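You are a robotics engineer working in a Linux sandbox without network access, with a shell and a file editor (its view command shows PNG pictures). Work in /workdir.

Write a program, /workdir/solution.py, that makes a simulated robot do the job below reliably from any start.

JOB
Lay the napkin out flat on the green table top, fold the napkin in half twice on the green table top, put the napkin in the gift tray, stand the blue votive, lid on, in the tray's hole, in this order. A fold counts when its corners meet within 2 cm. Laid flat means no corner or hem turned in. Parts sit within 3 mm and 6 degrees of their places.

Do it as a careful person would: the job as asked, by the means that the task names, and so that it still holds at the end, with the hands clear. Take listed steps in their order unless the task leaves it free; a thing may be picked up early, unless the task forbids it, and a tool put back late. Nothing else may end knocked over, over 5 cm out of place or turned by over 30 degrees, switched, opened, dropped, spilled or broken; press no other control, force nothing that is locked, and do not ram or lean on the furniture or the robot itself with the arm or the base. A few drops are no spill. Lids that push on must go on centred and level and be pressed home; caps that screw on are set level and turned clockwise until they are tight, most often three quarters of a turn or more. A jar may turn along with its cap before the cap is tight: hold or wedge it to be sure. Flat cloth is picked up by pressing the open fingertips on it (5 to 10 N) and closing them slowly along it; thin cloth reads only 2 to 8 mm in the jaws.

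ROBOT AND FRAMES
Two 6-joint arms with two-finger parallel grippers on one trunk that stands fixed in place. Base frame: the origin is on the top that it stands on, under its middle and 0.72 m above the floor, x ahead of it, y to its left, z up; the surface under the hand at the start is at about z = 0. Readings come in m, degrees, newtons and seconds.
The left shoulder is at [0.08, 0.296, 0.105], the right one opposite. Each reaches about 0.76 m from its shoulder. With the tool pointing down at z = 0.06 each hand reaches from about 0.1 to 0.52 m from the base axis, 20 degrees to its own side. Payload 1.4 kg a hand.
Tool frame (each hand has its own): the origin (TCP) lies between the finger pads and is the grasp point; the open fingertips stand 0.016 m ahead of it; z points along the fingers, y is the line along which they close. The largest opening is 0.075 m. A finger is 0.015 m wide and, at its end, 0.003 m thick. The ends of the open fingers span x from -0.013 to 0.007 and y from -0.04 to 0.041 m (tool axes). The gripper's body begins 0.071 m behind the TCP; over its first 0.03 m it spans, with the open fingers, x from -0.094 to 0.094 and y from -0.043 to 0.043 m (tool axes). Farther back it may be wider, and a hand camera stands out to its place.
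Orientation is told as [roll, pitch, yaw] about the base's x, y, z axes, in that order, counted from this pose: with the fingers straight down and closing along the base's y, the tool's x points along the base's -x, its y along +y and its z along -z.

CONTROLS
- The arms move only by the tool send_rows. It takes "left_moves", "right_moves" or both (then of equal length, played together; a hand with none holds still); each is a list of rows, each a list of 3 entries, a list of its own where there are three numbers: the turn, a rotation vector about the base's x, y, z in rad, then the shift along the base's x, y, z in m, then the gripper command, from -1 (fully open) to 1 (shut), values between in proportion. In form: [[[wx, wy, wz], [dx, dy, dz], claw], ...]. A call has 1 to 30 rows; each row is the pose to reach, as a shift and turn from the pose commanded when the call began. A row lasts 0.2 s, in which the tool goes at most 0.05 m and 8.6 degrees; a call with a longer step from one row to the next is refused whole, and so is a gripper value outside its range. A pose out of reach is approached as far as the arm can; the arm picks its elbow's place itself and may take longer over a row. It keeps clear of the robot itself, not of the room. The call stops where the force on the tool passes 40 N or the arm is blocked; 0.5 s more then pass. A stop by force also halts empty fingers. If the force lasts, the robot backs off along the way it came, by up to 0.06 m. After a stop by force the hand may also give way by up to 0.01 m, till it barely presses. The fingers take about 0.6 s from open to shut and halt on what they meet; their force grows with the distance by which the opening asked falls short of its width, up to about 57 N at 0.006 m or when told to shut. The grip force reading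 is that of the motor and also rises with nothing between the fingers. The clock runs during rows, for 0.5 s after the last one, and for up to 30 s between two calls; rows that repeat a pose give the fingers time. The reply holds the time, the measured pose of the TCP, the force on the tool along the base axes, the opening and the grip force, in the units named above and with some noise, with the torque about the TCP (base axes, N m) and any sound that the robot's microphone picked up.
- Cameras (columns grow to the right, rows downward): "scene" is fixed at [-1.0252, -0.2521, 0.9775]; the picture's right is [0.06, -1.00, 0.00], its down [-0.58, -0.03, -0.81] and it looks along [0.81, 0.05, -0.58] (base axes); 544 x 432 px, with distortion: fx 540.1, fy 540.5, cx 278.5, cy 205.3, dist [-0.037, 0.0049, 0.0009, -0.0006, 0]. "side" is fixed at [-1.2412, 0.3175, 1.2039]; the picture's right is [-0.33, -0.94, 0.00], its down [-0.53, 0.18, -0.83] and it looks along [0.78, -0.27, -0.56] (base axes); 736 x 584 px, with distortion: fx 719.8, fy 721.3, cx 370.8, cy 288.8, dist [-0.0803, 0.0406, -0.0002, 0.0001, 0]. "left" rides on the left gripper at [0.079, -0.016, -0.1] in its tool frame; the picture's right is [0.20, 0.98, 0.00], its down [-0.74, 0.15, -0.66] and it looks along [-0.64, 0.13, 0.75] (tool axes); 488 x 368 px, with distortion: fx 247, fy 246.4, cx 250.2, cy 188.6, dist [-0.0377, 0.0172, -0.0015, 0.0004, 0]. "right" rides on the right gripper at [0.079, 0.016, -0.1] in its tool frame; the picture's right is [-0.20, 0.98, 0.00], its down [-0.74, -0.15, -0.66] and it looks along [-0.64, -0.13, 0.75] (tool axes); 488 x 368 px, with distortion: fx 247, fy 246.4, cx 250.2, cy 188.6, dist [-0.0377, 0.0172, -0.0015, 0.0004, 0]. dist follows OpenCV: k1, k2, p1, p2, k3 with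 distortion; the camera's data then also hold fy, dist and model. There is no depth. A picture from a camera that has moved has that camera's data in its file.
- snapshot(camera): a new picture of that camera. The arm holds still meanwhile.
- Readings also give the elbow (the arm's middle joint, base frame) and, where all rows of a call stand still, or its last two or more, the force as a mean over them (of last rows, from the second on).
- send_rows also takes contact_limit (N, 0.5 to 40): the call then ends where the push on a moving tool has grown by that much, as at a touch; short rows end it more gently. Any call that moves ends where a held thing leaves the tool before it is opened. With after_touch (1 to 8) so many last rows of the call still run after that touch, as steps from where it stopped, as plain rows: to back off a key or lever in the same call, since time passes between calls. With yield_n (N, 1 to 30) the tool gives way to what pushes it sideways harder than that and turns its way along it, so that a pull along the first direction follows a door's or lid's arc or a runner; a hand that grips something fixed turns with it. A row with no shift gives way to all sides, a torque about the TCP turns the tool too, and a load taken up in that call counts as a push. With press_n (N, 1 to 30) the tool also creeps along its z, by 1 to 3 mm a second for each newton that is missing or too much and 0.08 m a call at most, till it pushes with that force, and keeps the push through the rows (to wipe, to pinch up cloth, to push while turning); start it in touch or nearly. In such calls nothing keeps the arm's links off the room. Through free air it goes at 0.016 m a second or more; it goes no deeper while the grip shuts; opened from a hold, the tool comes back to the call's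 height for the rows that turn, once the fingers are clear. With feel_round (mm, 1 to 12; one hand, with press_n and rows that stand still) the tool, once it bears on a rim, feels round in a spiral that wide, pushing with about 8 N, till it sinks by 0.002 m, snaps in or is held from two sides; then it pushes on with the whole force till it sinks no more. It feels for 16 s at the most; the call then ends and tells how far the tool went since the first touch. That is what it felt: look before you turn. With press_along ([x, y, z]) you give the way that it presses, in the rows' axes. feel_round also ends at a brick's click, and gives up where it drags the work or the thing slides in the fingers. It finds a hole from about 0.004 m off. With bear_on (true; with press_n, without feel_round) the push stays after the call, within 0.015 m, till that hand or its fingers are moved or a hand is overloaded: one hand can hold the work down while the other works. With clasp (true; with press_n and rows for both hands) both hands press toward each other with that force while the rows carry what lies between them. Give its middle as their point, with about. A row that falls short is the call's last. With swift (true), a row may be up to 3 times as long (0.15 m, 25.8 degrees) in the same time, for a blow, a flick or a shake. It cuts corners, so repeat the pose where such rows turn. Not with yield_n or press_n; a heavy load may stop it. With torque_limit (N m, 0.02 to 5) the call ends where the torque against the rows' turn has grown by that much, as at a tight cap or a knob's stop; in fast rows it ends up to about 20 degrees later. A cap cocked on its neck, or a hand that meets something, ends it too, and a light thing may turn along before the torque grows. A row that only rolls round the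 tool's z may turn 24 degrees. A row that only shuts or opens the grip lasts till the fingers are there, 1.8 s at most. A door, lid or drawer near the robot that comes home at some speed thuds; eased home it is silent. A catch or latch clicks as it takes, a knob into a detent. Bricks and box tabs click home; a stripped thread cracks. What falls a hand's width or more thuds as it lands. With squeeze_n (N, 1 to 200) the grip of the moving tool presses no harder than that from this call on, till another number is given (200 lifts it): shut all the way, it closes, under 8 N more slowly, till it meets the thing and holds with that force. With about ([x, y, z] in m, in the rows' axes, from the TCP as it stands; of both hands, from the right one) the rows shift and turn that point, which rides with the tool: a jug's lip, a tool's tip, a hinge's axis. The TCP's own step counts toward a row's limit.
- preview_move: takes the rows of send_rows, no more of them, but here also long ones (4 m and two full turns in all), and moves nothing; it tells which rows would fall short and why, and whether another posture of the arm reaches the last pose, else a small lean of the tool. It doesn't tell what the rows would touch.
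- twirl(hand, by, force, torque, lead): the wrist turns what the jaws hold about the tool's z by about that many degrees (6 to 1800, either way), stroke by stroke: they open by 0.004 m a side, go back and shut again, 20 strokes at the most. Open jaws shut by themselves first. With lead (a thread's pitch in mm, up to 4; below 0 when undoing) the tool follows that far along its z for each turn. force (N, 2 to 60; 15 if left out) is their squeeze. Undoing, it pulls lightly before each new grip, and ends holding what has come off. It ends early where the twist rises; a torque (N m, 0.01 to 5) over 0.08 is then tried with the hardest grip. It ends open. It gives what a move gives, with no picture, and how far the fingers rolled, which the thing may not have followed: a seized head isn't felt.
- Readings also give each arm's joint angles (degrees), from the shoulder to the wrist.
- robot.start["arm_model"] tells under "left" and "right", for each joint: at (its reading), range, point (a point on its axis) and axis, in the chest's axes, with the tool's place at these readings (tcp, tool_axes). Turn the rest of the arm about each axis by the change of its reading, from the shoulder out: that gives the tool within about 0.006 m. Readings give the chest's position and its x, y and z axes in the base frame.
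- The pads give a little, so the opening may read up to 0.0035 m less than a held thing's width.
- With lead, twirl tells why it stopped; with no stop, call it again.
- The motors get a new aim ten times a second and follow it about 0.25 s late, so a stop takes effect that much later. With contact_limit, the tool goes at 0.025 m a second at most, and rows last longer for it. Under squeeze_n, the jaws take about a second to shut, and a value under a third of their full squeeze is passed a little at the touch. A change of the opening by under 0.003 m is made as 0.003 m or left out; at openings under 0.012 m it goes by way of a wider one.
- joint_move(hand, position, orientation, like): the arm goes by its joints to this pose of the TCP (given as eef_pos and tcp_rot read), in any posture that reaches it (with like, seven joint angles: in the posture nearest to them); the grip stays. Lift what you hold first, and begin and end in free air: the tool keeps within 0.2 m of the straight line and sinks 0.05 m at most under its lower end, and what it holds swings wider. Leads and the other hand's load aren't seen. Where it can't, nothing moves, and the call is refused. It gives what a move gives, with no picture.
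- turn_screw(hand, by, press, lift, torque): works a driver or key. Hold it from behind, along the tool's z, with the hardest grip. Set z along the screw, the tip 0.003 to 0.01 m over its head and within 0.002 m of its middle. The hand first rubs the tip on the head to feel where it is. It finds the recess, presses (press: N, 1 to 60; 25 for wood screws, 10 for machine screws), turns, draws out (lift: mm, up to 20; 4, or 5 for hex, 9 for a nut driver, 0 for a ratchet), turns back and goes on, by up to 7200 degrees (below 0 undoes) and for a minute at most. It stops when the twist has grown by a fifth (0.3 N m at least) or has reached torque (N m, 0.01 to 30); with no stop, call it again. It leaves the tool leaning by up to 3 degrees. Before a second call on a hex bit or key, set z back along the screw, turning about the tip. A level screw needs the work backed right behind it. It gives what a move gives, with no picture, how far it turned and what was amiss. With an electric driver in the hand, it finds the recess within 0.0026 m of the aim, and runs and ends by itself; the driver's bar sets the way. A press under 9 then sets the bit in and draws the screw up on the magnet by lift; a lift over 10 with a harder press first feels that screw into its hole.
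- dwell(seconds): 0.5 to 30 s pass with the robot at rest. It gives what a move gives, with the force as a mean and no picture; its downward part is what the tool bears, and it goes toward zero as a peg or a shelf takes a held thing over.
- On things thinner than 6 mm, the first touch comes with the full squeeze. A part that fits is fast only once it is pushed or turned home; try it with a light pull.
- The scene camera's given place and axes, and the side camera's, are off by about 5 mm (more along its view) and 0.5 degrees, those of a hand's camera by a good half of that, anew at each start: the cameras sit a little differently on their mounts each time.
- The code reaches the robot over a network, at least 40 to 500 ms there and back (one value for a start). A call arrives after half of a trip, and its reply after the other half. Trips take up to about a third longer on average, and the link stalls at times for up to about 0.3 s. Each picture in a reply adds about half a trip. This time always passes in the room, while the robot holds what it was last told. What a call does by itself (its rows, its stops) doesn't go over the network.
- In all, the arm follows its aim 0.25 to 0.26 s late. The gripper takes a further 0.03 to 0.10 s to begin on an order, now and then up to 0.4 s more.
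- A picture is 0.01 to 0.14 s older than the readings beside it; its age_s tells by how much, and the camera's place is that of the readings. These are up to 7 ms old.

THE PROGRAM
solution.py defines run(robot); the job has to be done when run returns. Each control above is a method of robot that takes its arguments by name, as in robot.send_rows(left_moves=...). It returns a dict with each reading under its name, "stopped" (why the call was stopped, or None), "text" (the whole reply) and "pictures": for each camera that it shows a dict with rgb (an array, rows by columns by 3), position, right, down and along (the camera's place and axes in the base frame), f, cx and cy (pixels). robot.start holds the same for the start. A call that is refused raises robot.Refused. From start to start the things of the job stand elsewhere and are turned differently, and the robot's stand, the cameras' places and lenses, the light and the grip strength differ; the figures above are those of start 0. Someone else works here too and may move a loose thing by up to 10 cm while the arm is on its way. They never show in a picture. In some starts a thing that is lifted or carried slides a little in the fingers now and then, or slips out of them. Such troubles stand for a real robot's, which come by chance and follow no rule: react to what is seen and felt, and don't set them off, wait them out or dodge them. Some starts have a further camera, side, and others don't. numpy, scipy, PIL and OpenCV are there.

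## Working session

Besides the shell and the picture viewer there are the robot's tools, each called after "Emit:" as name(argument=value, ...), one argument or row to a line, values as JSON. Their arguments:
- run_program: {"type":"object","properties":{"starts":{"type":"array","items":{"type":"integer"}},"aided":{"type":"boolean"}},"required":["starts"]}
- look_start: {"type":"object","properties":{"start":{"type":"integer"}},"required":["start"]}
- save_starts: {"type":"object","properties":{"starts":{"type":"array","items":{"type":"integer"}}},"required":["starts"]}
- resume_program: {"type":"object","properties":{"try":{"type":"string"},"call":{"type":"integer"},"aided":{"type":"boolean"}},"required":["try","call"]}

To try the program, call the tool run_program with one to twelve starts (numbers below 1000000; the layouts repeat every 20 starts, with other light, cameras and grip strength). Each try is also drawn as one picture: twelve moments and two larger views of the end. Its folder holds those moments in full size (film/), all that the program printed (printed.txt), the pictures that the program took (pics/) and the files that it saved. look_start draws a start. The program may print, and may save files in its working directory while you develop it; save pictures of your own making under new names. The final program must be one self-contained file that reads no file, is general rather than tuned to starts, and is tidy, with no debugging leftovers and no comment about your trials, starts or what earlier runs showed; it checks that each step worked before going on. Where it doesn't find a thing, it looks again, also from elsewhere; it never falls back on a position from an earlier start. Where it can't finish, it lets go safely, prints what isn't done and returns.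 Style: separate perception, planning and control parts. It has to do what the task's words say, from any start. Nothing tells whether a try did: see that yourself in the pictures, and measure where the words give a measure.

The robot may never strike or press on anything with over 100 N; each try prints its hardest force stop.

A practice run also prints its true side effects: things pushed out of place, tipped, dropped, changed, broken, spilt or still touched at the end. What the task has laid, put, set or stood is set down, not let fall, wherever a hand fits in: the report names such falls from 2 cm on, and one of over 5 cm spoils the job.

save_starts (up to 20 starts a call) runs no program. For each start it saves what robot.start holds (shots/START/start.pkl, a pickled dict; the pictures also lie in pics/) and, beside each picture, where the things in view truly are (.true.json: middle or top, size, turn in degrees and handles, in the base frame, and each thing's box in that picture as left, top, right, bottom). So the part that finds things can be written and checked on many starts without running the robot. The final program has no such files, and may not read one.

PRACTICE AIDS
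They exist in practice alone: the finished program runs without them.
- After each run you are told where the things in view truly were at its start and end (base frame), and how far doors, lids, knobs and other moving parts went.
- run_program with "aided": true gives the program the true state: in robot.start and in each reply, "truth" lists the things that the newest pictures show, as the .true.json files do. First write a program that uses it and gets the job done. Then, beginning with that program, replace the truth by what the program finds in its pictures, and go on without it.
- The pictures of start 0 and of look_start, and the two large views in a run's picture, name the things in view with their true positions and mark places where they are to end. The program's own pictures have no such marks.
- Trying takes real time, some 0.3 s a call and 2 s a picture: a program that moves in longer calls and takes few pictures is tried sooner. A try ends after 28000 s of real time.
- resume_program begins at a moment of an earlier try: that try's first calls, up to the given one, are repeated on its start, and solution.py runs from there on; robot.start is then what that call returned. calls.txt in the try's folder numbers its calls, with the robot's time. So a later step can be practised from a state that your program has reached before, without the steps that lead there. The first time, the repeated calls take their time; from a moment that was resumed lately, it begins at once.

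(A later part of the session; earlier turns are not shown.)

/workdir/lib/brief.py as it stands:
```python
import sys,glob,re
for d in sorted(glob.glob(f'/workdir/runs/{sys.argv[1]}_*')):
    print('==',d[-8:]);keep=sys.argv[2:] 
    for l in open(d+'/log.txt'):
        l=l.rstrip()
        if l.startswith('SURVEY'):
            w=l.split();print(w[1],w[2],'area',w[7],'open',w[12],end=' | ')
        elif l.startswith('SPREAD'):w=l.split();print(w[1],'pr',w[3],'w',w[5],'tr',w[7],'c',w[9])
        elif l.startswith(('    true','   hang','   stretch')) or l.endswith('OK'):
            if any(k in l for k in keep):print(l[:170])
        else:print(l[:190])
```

```bash
cd /workdir; cat lib/exp.py lib/x.py lib/dev.py lib/brief.py lib/sv.py lib/scn.py lib/fake.py
```

```text
"""development wrappers: logging of every step"""
from dev import *
import dev
L,Rr=HANDS
class Spy:
    def __init__(s,rb): s.rb=rb;s.start=rb.start;s.Refused=rb.Refused;s.n=0
    def __getattr__(s,k):
        f=getattr(s.rb,k)
        def g(**o):
            r=f(**o);s.n+=1
            st=r.get('stopped');short=[l for l in r.get('text','').split('\n') if 'short' in l or 'keep' in l or 'sound' in l.lower()]
            if (st and 'contact_limit' not in o) or short: log('   !',k,r.get('clock'),(st or '')[:160],[x[:200] for x in short])
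            return r
        return g
def wrapm(obj,name,after,before=None):
    f=getattr(obj,name)
    def g(*a,**k):
        if before:before(*a,**k)
        r=f(*a,**k)
        if after:after(r,*a,**k)
        return r
    setattr(obj,name,g)
def mm(x):return (1000*np.asarray(x)).round().astype(int).tolist()
def spread_of(P): return round(1000*cdist(P[:,:2],P[:,:2]).max())
def fold_gaps(P):
    d=np.linalg.norm(P[:,:2]-np.roll(P,-1,0)[:,:2],axis=1);return mm(d[::2] if d[::2].sum()<d[1::2].sum() else d[1::2])
def setup(robot,resume=None):
    st=robot.start;spy=Spy(robot);m=Motion(spy,MODEL)
    if st['clock']>0:
        K=pickle.load(open(f'/workdir/runs/{resume}/calib.pkl','rb'))
        for h in HANDS:
            o=m.reply[h+'_opening'];m.opening[h]=0 if o<.012 else o
        e=DevEyes.__new__(DevEyes);e.motion=m;e.shots=[];e.tag='';e.truth=st.get('truth');e.tints,room,e.calibration=K
        e.cameras=e.calibration.cameras;e.room=Room(room.table_back,[a.chain.foot for a in m.arms.values()])
        for h,a in e.calibration.arms.items():m.arms[h].offset,m.arms[h].base,m.arms[h].room=a.offset,a.base,e.room
        e.calibration.arms=m.arms
    else: e=DevEyes(m,st)
    J=Job(m,e);H=J.hands;P=J.parts;n=[0];clock=lambda:f"t{m.reply['clock']:.0f} #{spy.n}";K={};J.K=K;J.clock=clock
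    def tr(r,c):
        for t in e.truth or []:
            if 'centre' in t:K[t['name'][-3:]]=t
    wrapm(e,'picture',tr)
    def pre(*a,**k): e.tag=f's{n[0]}';n[0]+=1
    def sv(M,*a,**k):
        pickle.dump((e.tints,e.room,e.calibration),open('calib.pkl','wb'));T=K.get('kin');cs=M.corners();out=[]
        for c in cs:
            t='-'
            if T:
                Q=np.array(T['own_corners']);G=c.eye+(Q-c.eye)*((c.eye[2]-.001)/(c.eye[2]-Q[:,2:]));d=np.linalg.norm(G[:,:2]-c.point,axis=1)
                if d.min()<.012:t=int(d.argmin())
            if c.score>.2 or t!='-':out.append(f"{c.score:.2f}{'W' if c.hem else 'O'}{c.hemmed_side}:{t}")
        box=M.quadrangle()
        log('SURVEY',e.tag,clock(),'views',len(M.views),'area %.2f'%(M.area/SIDE**2),mm(np.linalg.norm(box-np.roll(box,-1,0),axis=1)),T and T['lies_open'],*out)
        if T:Q=np.array(T['own_corners']);log('    true',mm(Q),mm(np.linalg.norm(Q-np.roll(Q,-1,0),axis=1)),spread_of(Q))
        e.tag='close'
    wrapm(J,'survey',sv,pre)
    def pl(r,ps,*a):
        for h,p in ps.items():log('   pinch',h[0],clock(),mm(p.place),'lean %.0f yaw %.0f'%(np.degrees(np.arcsin(p.axes[2,0])),np.degrees(yaw_of(p.axes))),'tip',mm(m.tip(h)[0]),m.reply[h+'_opening'],'OK' if r else 'FAIL')
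    wrapm(H,'pinch',pl)
    wrapm(H,'pinch_layers',lambda r,h,p,*a:log('   layers',clock(),mm(p.place),'tip',mm(m.tip(h)[0]),m.reply[h+'_opening'],m.reply[h+'_gripper_force'],r))
    wrapm(H,'look_again',lambda r,h,*a:r or log('   moved',h));wrapm(H,'hover',lambda r,ps:r or log('   no hover'))
    def sp(s,*a):
        log('SPREAD',''.join('C' if x.corner else 'p' for x in s.holds),'promise %.2f whole %d trail %.0f cost %.2f'%(s.promise,s.whole,s.lay.trail,s.carry.cost),
            [mm(x.point) for x in s.holds],'askew',[round(np.degrees(wrap(yaw_of(s.carry.take[h].axes)+np.pi/2-x.line,np.pi))) for h,x in zip(s.lay.hands,s.holds)])
    wrapm(H,'spread',lambda r,*a:r or log(' spread FAILED',clock()),sp)
    def top(r,stages,**k):
        if k.get('rest')==5 and J.diagnose:
            e.tag='hang'+str(n[0]-1);e.picture('scene');e.tag='close';T=K.get('kin');T and log('   hang',mm(T['own_corners']),'gap',mm(H.gap()),m.reply['left_opening'],m.reply['right_opening'])
    J.diagnose=True;wrapm(H,'through',top)
    def pr(r,moves,force,**k):
        for h in moves:
            if 'squeeze_n' in k and not H.holds_cloth(h):
                log('   EMPTY',h,mm(m.tip(h)[0]),m.reply[h+'_opening'],m.reply[h+'_force'])
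                if J.diagnose:e.tag='empty';e.picture(h);e.tag='close'
    wrapm(H,'press',pr)
    wrapm(H,'streak',lambda r,*a:log(' streak done',r,clock()),lambda h,*a:log('STREAK',h))
    wrapm(H,'fold',lambda r,*a:log(' fold done',r,clock()),lambda *a:log('FOLD',clock()))
    wrapm(H,'deliver',lambda r,*a:log(' deliver done',r,clock()),lambda *a:log('DELIVER',clock()))
    wrapm(H,'through',lambda r,st,**k:r or 'contact_limit' in k or log('   through failed',m.reply['left_opening'],m.reply['right_opening'],mm(m.tip(L)[0]),mm(m.tip(Rr)[0])))
    def gl(r,goals,*a,**k):
        if r and 'contact_limit' not in k:log('   go:',r[:60],{h[0]:mm(m.aim(h)[0]) for h in goals})
        if k.get('contact_limit')==7:log('   stretch',bool(r),mm(m.tip(L)[0]-m.tip(Rr)[0]),m.reply['left_force'],m.reply['right_force'])
    wrapm(m,'go',gl);wrapm(m,'travel',lambda r,h,*a,**k:r and log('   travel:',list(h),r[:60]))
    def st(tag,r=None):log('  ',tag,clock(),r,'tip',mm(m.tip(Rr)[0]),m.reply['right_opening'],*[f"{k} {mm(K[k]['centre'])} {K[k]['tilt']}" for k in('lid','dle') if k in K])
    wrapm(P,'search',lambda r,name,*a:st('found '+name,mm(r[0].place)),lambda name,*a:setattr(e,'tag','find'+name[0]))
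    wrapm(P,'take',lambda r,*a:st('took',r and mm(r.place)),lambda *a:setattr(e,'tag','take'))
    wrapm(P,'carry',lambda r,*a:r or st('carry failed'))
    wrapm(P,'lower',lambda r,*a:st('lowered',(mm(r[0].place),None if r[1] is None else mm(r[1]))),lambda *a:setattr(e,'tag','lower'))
    wrapm(P,'seat',lambda r,h,held,place,*a:st('seated',(r,mm(P.height(h,held)-place[2]))),lambda *a:setattr(e,'tag','seat'))
    wrapm(P,'set_back',lambda r,*a:st('set back'))
    return J
"""helpers for single experiments"""
from exp import *
def nap(e,cam='scene'):
    e.picture(cam);T=e.nap();P=np.array(T['own_corners']);log('TRUTH',e.tag,e.motion.reply['clock'],T['lies_open'],(1000*P).round().astype(int).tolist());return P
def drag(J,strokes,force=3,yaws=None):
    m,H=J.motion,J.hands
    for h,(a,b) in strokes.items():
        p=at_height(a,.05);arm=m.arms[h];ax=arm.easy_axes(p,arm.facing(p) if yaws is None else yaws[h])
        q,_=arm.follow(p+UP*.04,ax,arm.reach(p,ax[None])[0][0],m.balls(OTHER[h]));m.travel({h:q},0.0,floor=.06)
    m.go({h:Move(at_height(a,.014)) for h,(a,b) in strokes.items()},speed=.12)
    H.touch_down({h:a for h,(a,b) in strokes.items()})
    H.press({h:[Move(at_height(b,m.aim(h)[0][2]))] for h,(a,b) in strokes.items()},force)
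    for h in strokes:say(m,h,'dragged')
    m.go({h:Move(m.aim(h)[0]+UP*.06) for h in strokes},speed=.12)
def view(J,tag,h,c,r):
    J.eyes.tag=tag;J.eyes.look({h:disc_points(c,r)});T=J.eyes.nap();P=np.array(T['own_corners']);log('TRUTH',tag,J.motion.reply['clock'],T['lies_open'],(1000*P).round().astype(int).tolist());return P
def grip_at(J,h,hold,yaw):
    g=Grips(J.motion.arms[h],hold,np.array([yaw]),None);return g.q[0]
def corner_hold(P,i,margin=.01):
    inw=unit(unit(P[(i+1)%4]-P[i])+unit(P[(i-1)%4]-P[i]));return Hold(P[i],bearing(inw),0,margin)
def shot(J,tag,*hs):
    J.eyes.tag=tag
    for h in hs:J.eyes.picture(h)
    T=J.eyes.nap();P=np.array(T['own_corners']);log('TRUTH',tag,J.motion.reply['clock'],T['lies_open'],(1000*P).round().astype(int).tolist());J.eyes.tag='close';return P
def post(J,h,p,ax):
    q,ok=J.motion.arms[h].reach(at_height(p,.004),ax[None]);assert ok[0],(h,p);return q[0]
def iron(J,h,corner,inw,yaw,depth=.05,force=3):
    m,H=J.motion,J.hands;a=corner+depth*heading(inw);ax=tool_axes(yaw);q=post(J,h,a,ax)
    above,_=m.arms[h].follow(at_height(a,.08),ax,q,m.balls(OTHER[h]));m.travel({h:above},0.0,floor=.07)
    m.go({h:Move(at_height(a,.012),ax)},speed=.12);H.touch_down({h:a});z=m.aim(h)[0][2]
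    H.press({h:[Move(at_height(a-s*.0375*heading(inw),z),opening=.075*s) for s in(.33,.66,1)]},force);say(m,h,'ironed')
    m.go({h:Move(m.aim(h)[0]+UP*.08)},speed=.15)
def mid_pinch(J,pts,axs,opening=.036,force=6):
    m,H=J.motion,J.hands
    for h in pts:
        q=post(J,h,pts[h],axs[h]);above,miss=m.arms[h].follow(at_height(pts[h],.08),axs[h],q,m.balls(OTHER[h]));m.travel({h:above},opening,floor=.07)
    m.go({h:Move(at_height(pts[h],.014),axs[h]) for h in pts},speed=.12)
    for h in pts:H.touch_down({h:pts[h]})
    H.press({h:[Move(opening=opening/2),Move(opening=0)] for h in pts},force)
    for h in pts:say(m,h,'pinched')

def both_views(J,tag,c=(.215,0),r=.16):
    J.eyes.tag=tag;J.eyes.look({h:np.array([[c[0]+a*r,c[1]+SIGN[h]*b*r,0] for a,b in[(-1,0),(-1,.5),(-1,1),(-.5,1),(0,1),(.5,1),(1,1),(1,.5),(1,0),(0,.3)]]) for h in HANDS})
    T=J.eyes.nap();P=np.array(T['own_corners']);log('TRUTH',tag,J.motion.reply['clock'],T['lies_open'],(1000*P).round().astype(int).tolist(),(1000*np.linalg.norm(P-np.roll(P,1,0),axis=1)).round());J.eyes.tag='close';return P
def press(J,moves,force,settle=5,**o):
    m=J.motion;paths,_=m.plan(moves,least_rows=3)
    return m.play({h:[(m.aimed_joints(h),m.opening[h])]*settle+p for h,p in paths.items()},rest=1,press_n=force,press_along=[0,0,-1],**o)
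def pinch2(J,starts,ends,axs,opening=.036,force=6,**o):
    m=J.motion;qs={}
    for h in starts:
        qs[h],_=m.arms[h].follow(at_height(starts[h],.07),axs[h],post(J,h,starts[h],axs[h]),None)
    m.travel(qs,opening,floor=.06)
    m.go({h:[Move(tip_over(starts[h],.02,axs[h]),axs[h]),Move(tip_over(starts[h],.006,axs[h]))] for h in starts},speed=.12,least_rows=2)
    for h in starts:say(m,h,'down')
    press(J,{h:[Move(m.aim(h)[0]+at_height(ends[h]-starts[h],0)*s,opening=opening*(1-s)) for s in(.5,1)] for h in starts},force,**o)
    for h in starts:say(m,h,'pinched')
def lean_axes(yaw,apart,toward):
    """lean `apart` about the closing axis, then lean toward"""
    return turn([toward[1],-toward[0],0.])@turn(yaw*UP)@TOOL_DOWN@turn([0,apart,0])
def fold1(J,P,bias=.003):
    m=J.motion
    a,b=(P[1]+P[2])/2,(P[0]+P[3])/2;d=unit(a-b);line=bearing(d);near=heading(line+np.pi/2)
    pts={L:a-.018*d+bias*near,Rr:b+.018*d+bias*near};yaws={L:line-np.pi,Rr:line};AP=-.2
    pinch2(J,pts,pts,{h:lean_axes(yaws[h],AP,(0,0)) for h in HANDS})
    t={h:m.tip(h)[0] for h in HANDS};c0=(t[L]+t[Rr])[:2]/2;half=np.linalg.norm(t[L]-t[Rr])/2+.003
    def at(c,z,sw=0,lean=0):
        return {h:Move(at_height(c+SIGN[h]*half*heading(line+sw),z),lean_axes(yaws[h]+sw,AP,heading(line+sw-np.pi/2)*lean)) for h in HANDS}
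    def thru(*st,**o):return m.go({h:[s[h] for s in st] for h in HANDS},**o)
    sw=R(90)-line;X=lambda x:np.array([x,0.])
    thru(at(c0,.1),at(X(.25),.165,sw,.3),at(X(.335),.16,sw,.6),speed=.15,rest=2);shot(J,'top',L)
    thru(at(X(.30),.125,sw,.6),at(X(.175),.025,sw,.3),at(X(.15),.012,sw,0),speed=.15)
    return half
def fold2(J,c,yaw=0,bias=.007,op=.06):
    m=J.motion;c=np.array(c)+[0,bias]
    pinch2(J,{Rr:c},{Rr:c},{Rr:tool_axes(yaw)},opening=op)
def tighten(J,hs):
    m=J.motion
    for _ in range(3):
        weak=[h for h in hs if m.reading(h,'gripper_force')<35]
        if not weak:break
        m.play({h:[(m.aimed_joints(h),o) for o in(.00375,0,0)] for h in weak})
        for h in weak:say(m,h,'tightened')
def box_of(J,v,c):
    M=ClothMap(c,.25,J.eyes.open_table);M.add(v);b,f=M.rectangle();log('box',(1000*b).round().tolist(),round(f,2),(1000*np.linalg.norm(b-np.roll(b,1,0),axis=1)).round());return b
import os
def variant(name):
    n=0
    while True:
        try: os.makedirs(f'/workdir/data/var/{name}/{n}');log('VARIANT',n);return n
        except FileExistsError: n+=1
def pair_at(c,line,half,z,apart,tilt=0,yawoff=None):
    """hands on a line through c; left at the + end. tilt: fingers point to the right of the line"""
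    out={}
    for h in HANDS:
        g=lambda v:v[h] if isinstance(v,dict) else v
        yaw=line-(np.pi if h==L else 0)+(g(yawoff) if yawoff else 0)
        out[h]=Move(at_height(np.asarray(c)+SIGN[h]*half*heading(line),z),lean_axes(yaw,-g(apart),heading(line-np.pi/2)*g(tilt)))
    return out
def thru(m,*st,**o):
    r=m.go({h:[s[h] for s in st] for h in HANDS},**o)
    if r:log('thru',r)
def report(m,tag,want=None):
    log(tag,'room %.3f'%m.arms[L].room_beside(m.aimed_joints(L),m.balls(Rr)),*[f"{h[0]} {m.aim(h)[0]} z{m.aim(h)[1][:,2]} q{np.degrees(m.aimed_joints(h)).round().astype(int)} dev{np.degrees(np.linalg.norm(turn_vector(want[h].axes@m.aim(h)[1].T))).round() if want else ''}" for h in HANDS])
def at_pt(m,h,p,yaw,extra=(0,0)):
    """easy axes plus an extra lean"""
    p=np.array(p,float);ax=m.arms[h].easy_axes(p,yaw);return Move(p,turn([extra[1],-extra[0],0.])@ax)
def unpinch(J,shifts,opening=.05,force=3):
    m=J.motion
    press(J,{h:[Move(m.aim(h)[0]+at_height(d,0)*opening/2*s,opening=opening*s) for s in(.4,.7,1)] for h,d in shifts.items()},force)
    m.go({h:Move(m.aim(h)[0]+UP*.05) for h in shifts},speed=.15)
def tight2(J,h,fake=False):
    m=J.motion
    for k in range(3):
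        if fake or m.reading(h,'opening')<.004:return True
        o=m.reading(h,'opening')+.003+.003*k
        m.go({h:[Move(m.aim(h)[0]+UP*.001,opening=o),Move(opening=0)]},least_rows=2);say(m,h,'tightened')
    return m.reading(h,'opening')<.004
def saved_map(J,run,tag):
    M=ClothMap([.2,0],.4,J.eyes.open_table)
    for s in load_shots(run):
        if s['tag']==tag and s['cam']!='scene':M.add(view_of(s))
    return M
def truth(J,tag,cam='scene'):
    J.eyes.tag=tag;J.eyes.picture(cam);T=J.eyes.nap();P=np.array(T['own_corners']);J.eyes.tag='close'
    log('  TRUTH',tag,J.clock(),T['lies_open'],mm(P),mm(np.linalg.norm(P-np.roll(P,-1,0),axis=1)),'tips',mm(J.motion.tip(L)[0]),mm(J.motion.tip(Rr)[0]));return P
import pickle, glob, numpy as np, builtins, time, copy
for f in sorted(glob.glob('/workdir/src/[a-y]_*.py')): exec(compile(open(f).read(),f,'exec'))
np.set_printoptions(precision=3,suppress=True,linewidth=170)
S0=pickle.load(open('/workdir/shots/0/start.pkl','rb'));MODEL=S0['arm_model']
R=np.radians
def log(*a,**k):
    with open('log.txt','a') as f: builtins.print(*a,file=f,**k)
def slim(r): return {k:v for k,v in r.items() if k not in('pictures','text','arm_model','truth')}
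class DevEyes(Eyes):
    """saves every prepared view"""
    def __init__(s,m,start): s.shots=[];s.tag='start';s.truth=start.get('truth');super().__init__(m,start)
    def picture(s,c):
        r=s.motion.robot.snapshot(camera=c);s.truth=r.get('truth');return s._prepare(c,r['pictures'][c])
    def _prepare(s,c,p):
        v=super()._prepare(c,p)
        rec=dict(cam=c,tag=s.tag,pic=p,truth=s.truth,state=slim(s.motion.reply),place=v.place,axes=v.axes,free=np.packbits(v.free),tint=v.colours.tint)
        with open('shots.pkl','ab') as f: pickle.dump(rec,f)
        v.index=len(s.shots);s.shots.append(1);return v
    def nap(s):
        for t in s.truth or []:
            if t['name']=='napkin':return t
< truncated lines 238-302 >
...gv[2].split(','):
        txt=open(f'/workdir/runs/{run}_start{n}/log.txt').read().split('SURVEY ')[1:];H={}
        for b in txt:
            m=re.search(r'(?:SPREAD|HOLDS).*?(\[\[.*?\]\])',b);H[b.split()[0]]=np.array(eval(m[1]))/1000 if m else ()
        for t,M,ss in surveys(f'{run}_start{n}'):
            if len(a)>3 and not int(a[2])<=int(t[1:])<=int(a[3]):continue
            T=truth_of(ss[-1]);ims.append(draw_map(M,T,H.get(t,()),sc));lab.append(f"{n} {t} {T['lies_open'] if T else ''}")
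    sheet(ims,'/workdir/view/a.png',cols,lab)
import sys; sys.path.insert(0,'/workdir/lib')
from dev import *
# usage: scn.py cols scale run[:tagprefix] ...   crops of scene pictures round the work place
cols,sc=int(sys.argv[1]),float(sys.argv[2]);ims=[]
for a in sys.argv[3:]:
    r,_,sel=a.partition(':')
    for s in load_shots(r):
        if s['cam'] in('scene','side') and s['tag']!='start' and s['tag'].startswith(sel):
            v=View(s['pic']);u=v.project(np.array([.24,0,.15]));k=v.lens[0,0]/np.linalg.norm(v.place-[.24,0,.15]);w=int(.25*k)
            im=cv2.getRectSubPix(s['pic']['rgb'],(2*w,2*w),tuple(map(float,u)));n=int(200*sc);im=cv2.resize(im,(n,n),interpolation=cv2.INTER_CUBIC)
            T=truth_of(s)
            for i,p in enumerate(T['own_corners'] if T else []):cv2.putText(im,str(i),tuple(((v.project(np.array(p))-u+w)*n/2/w+[-3,3]).astype(int)),0,.4,(0,0,255),1)
            cv2.putText(im,f"{r[9:]} {s['tag']}",(3,12),0,.45,(255,255,0),1);ims.append(im)
ims+=[0*ims[0]]*(-len(ims)%cols);cv2.imwrite('/workdir/view/b.png',np.vstack([np.hstack(ims[i:i+cols]) for i in range(0,len(ims),cols)])[...,::-1])
"""kinematic stand-in for the robot: checks rows and returns saved pictures"""
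from dev import *
class Fake:
    class Refused(Exception):pass
    def __init__(s,n=0):
        s.start=pickle.load(open(f'/workdir/shots/{n}/start.pkl','rb'));s.m=Motion(s,MODEL);s.r=slim(s.start);s.q={h:s.m.read_joints(h) for h in HANDS};s.worst=1
        s.cams={h:HandCamera(View(s.start['pictures'][h]),*s.m.arms[h].chain.pose(s.q[h])) for h in HANDS}
        for a in s.m.arms.values():a.room=Room(3,[])if 0 else Room(3,[np.array([5,5.])])
    def send_rows(s,left_moves=None,right_moves=None,**o):
        for h,rows in(('left',left_moves),('right',right_moves)):
            if not rows:continue
            a=s.m.arms[h];p0,r0=a.chain.pose(s.q[h]);pp,pr=p0,r0;assert len(rows)<=30
            for w,d,c in rows:
                p,r=p0+d,turn(w)@r0;k=3 if o.get('swift') else 1;assert np.linalg.norm(p-pp)<.05*k and np.linalg.norm(turn_vector(r@pr.T))<R(8.6)*k;pp,pr=p,r
                for _ in range(8):
                    pos,ax,pts,sp,_b=a.chain.state(s.q[h]);J=np.vstack([np.cross(sp,pos-pts).T,sp.T]);s.q[h]=s.q[h]+np.linalg.lstsq(J,np.r_[p-pos,turn_vector(r@ax.T)],rcond=1e-3)[0]
                if 'contact_limit' in o and a.tip(s.q[h])[0][2]<.003:break
            s.r[h+'_eef_pos']=list(a.chain.pose(s.q[h])[0]);s.r[h+'_joint angles']=list(np.insert(np.degrees(s.q[h]),2,0));s.r[h+'_opening']=max((1-c)/2*.075,.0015)
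        s.r['clock']=round(s.r['clock']+.2*len(left_moves or right_moves)+.7,1);s.r['text']='';s.r['stopped']='touch' if 'contact_limit' in o else None
        return dict(s.r)
    def snapshot(s,camera):
        p=dict(s.start['pictures'][camera])
        if camera in HANDS:
            pos,ax=s.m.arms[camera].chain.pose(s.q[camera]);c=s.cams[camera];p['position']=pos+ax@c.place;p['right'],p['down'],p['along']=c.axes@ax.T
            v=View(p);u=np.dstack(np.meshgrid(np.arange(488.),np.arange(368.)));P=v.on_level(u.reshape(-1,2)).reshape(368,488,3)
            img=np.zeros((368,488,3),np.uint8)+np.uint8([150,140,135]);img[(P[...,0]>-.052)&(P[...,0]<.446)&(P[...,1]>-1.005)&(P[...,1]<.366)]=[140,158,138]
            cen,ang=s.napkin;Q=(P[...,:2]-cen)@np.array([heading(ang),heading(ang+np.pi/2)]).T+.15;ins=np.all((Q>0)&(Q<.3),-1)
            img[ins]=[200,105,80];img[ins&(Q[...,0]%.0375<.0094)]=[225,205,190];p['rgb']=cv2.GaussianBlur(img,(0,0),.8)
        return dict(pictures={camera:p})
    napkin=(np.array([.207,0]),.0)
def verbose(m):
    old=m.go
    def go(goals,speed=.18,least_rows=1,**o):
        P,miss=m.plan(goals,speed,least_rows)
        if miss>.004:
            print('MISS',round(miss,3))
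            for i in range(0,len(next(iter(P.values()))) if miss>.012 else 0,3):
                print('  ',*[f"{h[0]} {m.arms[h].tip(P[h][i][0])[0]} {np.degrees(P[h][i][0]).round()} {m.arms[h].clearance(P[h][i][0],m.arms[OTHER[h]].balls(P[OTHER[h]][i][0]) if OTHER[h] in P else m.balls(OTHER[h])):.3f}" for h in P])
        return old(goals,speed,least_rows,**o)
    m.go=go
```

```bash
cd /workdir; cat lib/dev.py | tail -18; cat lib/brief.py; python lib/sv.py 058 114,118,116 8 2>&1 | tail -3; cat runs/058_start114/log.txt
```

```text
            if t['name']=='napkin':return t
def load_shots(run):
    out=[]
    with open(f'/workdir/runs/{run}/shots.pkl','rb') as f:
        while True:
            try: out.append(pickle.load(f))
            except EOFError: break
    return out[0] if isinstance(out[0],list) else out
def view_of(s):
    v=View(s['pic'])
    if 'place' in s:
        v.place,v.axes=s['place'],s['axes'];v.free=np.unpackbits(s['free'])[:v.free.size].reshape(v.free.shape)>0
    v.colours=Colours(v,s.get('tint'));return v
def truth_of(s,name='napkin'):
    for t in s['truth'] or []:
        if t['name']==name and 'centre' in t:return t
def say(m,h,tag=''):
    L=m.reply;log(tag,h,L['clock'],'aim',m.aim(h)[0],'tip',m.tip(h)[0],'F',L[h+'_force'],'open',L[h+'_opening'],L[h+'_gripper_force'],(L['stopped'] or '')[:70])
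import sys,glob,re
for d in sorted(glob.glob(f'/workdir/runs/{sys.argv[1]}_*')):
    print('==',d[-8:]);keep=sys.argv[2:] 
    for l in open(d+'/log.txt'):
        l=l.rstrip()
        if l.startswith('SURVEY'):
            w=l.split();print(w[1],w[2],'area',w[7],'open',w[12],end=' | ')
        elif l.startswith('SPREAD'):w=l.split();print(w[1],'pr',w[3],'w',w[5],'tr',w[7],'c',w[9])
        elif l.startswith(('    true','   hang','   stretch')) or l.endswith('OK'):
            if any(k in l for k in keep):print(l[:170])
        else:print(l[:190])
SURVEY s0 t7 #6 views 3 area 0.23 [107, 227, 84, 237] 0.22 0.45O1:1 0.35O1:- 0.22O0:-
    true [[105, 36, 1], [201, 16, 6], [183, -106, 37], [167, 19, 46]] [98, 127, 126, 78] 162
SPREAD pp promise 0.53 whole 0 trail -1 cost 2.12 [[187, -176], [133, 74]] askew [-15, -15]
   EMPTY right [178, -128, 4] 0.0 [-1.1, -3.7, 6.1]
   pinch l t23 #15 [123, 38] lean 0 yaw -15 tip [116, 30, 6] 0.0022 OK
   pinch r t23 #15 [187, -139] lean 8 yaw -15 tip [188, -115, 3] 0.0015 OK
   stretch True [-26, 215, -4] [-1.1, -1.2, -1.2] [-0.5, 1.1, 0.6]
   hang [[25, 100, 291], [120, 121, 208], [56, -130, 308], [118, 11, 222]] gap 217 0.0022 0.0015
SURVEY s1 t49 #26 views 3 area 0.37 [108, 278, 165, 386] 0.35 0.98O1:2 0.36O0:- 0.33O0:- 0.15W0:0 0.03W1:1
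    true [[282, 179, 1], [285, 120, 1], [261, -167, 1], [292, 10, 1]] [59, 288, 180, 169] 347
SPREAD pp promise 0.56 whole 0 trail -1 cost 2.99 [[259, -163], [318, 178]] askew [15, -15]
   pinch l t61 #31 [308, 143] lean -24 yaw -35 tip [310, 133, 5] 0.002 OK
   pinch r t61 #31 [269, -127] lean -16 yaw -5 tip [274, -122, 4] 0.0015 OK
   stretch False [-3, 273, -4] [-0.1, -1.0, 0.4] [-0.3, 1.3, 2.1]
   hang [[20, 147, 320], [45, 7, 97], [50, -130, 300], [84, 44, 128]] gap 262 0.002 0.0015
SURVEY s2 t85 #42 views 3 area 0.42 [276, 425, 264, 13] 0.41 0.95O0:1 0.60O1:- 0.36W0:0 0.36O1:-
    true [[283, 173, 1], [140, 14, 1], [307, -182, 1], [221, 35, 1]] [214, 257, 233, 151] 356
SPREAD CC promise 1.00 whole 1 trail 1 cost 2.17 [[139, 15], [336, -202]] askew [0, 45]
   pinch l t101 #48 [163, -1] lean 0 yaw -137 tip [170, 1, 4] 0.0015 OK
   pinch r t101 #48 [323, -175] lean 16 yaw 118 tip [321, -180, 2] 0.0018 OK
   stretch False [-18, 240, 6] [-0.7, -3.2, 2.5] [-1.0, 0.9, 1.7]
   hang [[259, 141, 35], [207, 98, 290], [226, -121, 321], [263, -137, 42]] gap 223 0.0015 0.0018
SURVEY s3 t129 #59 views 3 area 0.97 [308, 298, 310, 311] 0.93 0.86O0:1 0.59W0:3 0.55W1:0 0.24O1:2
    true [[380, 148, 15], [72, 155, 1], [60, -143, 2], [367, -150, 3]] [308, 298, 307, 299] 433
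FLAT True 0.93 t129 #59
FOLD t129 #59
   pinch l t142 #64 [226, 136] lean -14 yaw -92 tip [223, 133, 5] 0.0018 OK
   pinch r t142 #64 [215, -132] lean -14 yaw 88 tip [214, -129, 5] 0.0018 OK
 fold done True t151 #68
SURVEY s4 t160 #73 views 3 area 0.51 [146, 312, 169, 311] 0.5 0.95O1:- 0.77O1:- 0.65W0:- 0.42W1:0
    true [[301, 147, 18], [278, 155, 3], [289, -148, 5], [287, -157, 1]] [29, 303, 10, 305] 312
FOLD1 True [24, 9] [[141, -157], [287, -158], [304, 153], [135, 154]] t160 #73
FOLD t160 #73
   layers t182 #80 [270, -1] tip [271, 1, 13] 0.002 59.5 True
   pinch l t191 #83 [154, 0] lean 0 yaw 180 tip [158, 1, 6] 0.002 OK
 fold done True t200 #87
SURVEY s5 t206 #92 views 3 area 0.27 [164, 171, 177, 146] 0.27 0.84W0:- 0.82W0:- 0.79W1:- 0.74O1:1 0.68W1:- 0.46W1:0 0.30O1:-
    true [[264, 19, 13], [219, 36, 2], [267, 9, 5], [266, -7, 1]] [49, 55, 17, 29] 64
FOLD2 True 64 [[105, -135], [269, -134], [267, 37], [92, 10]] t206 #92
   found tray t212 #95 [209, -670, 3] tip [164, -686, 269] 0.075 lid [26, -754, 15] 0 dle [25, -567, 27] 0
SURVEY s6 t244 #106 views 3 area 0.28 [165, 174, 175, 149] 0.27 0.75W0:- 0.73O1:1 0.38W1:0 0.29W1:- 0.26O1:-
    true [[320, -132, 24], [277, -110, 12], [324, -138, 14], [316, -149, 1]] [50, 55, 19, 29] 55
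DELIVER t249 #107
   pinch r t256 #111 [230, -273] lean 0 yaw -88 tip [251, -268, 2] 0.003 OK
 deliver done True t266 #115
TRAY True 56 [[294, -651, 19], [257, -634, 17], [307, -660, 14], [306, -659, 7]] t270 #117
```

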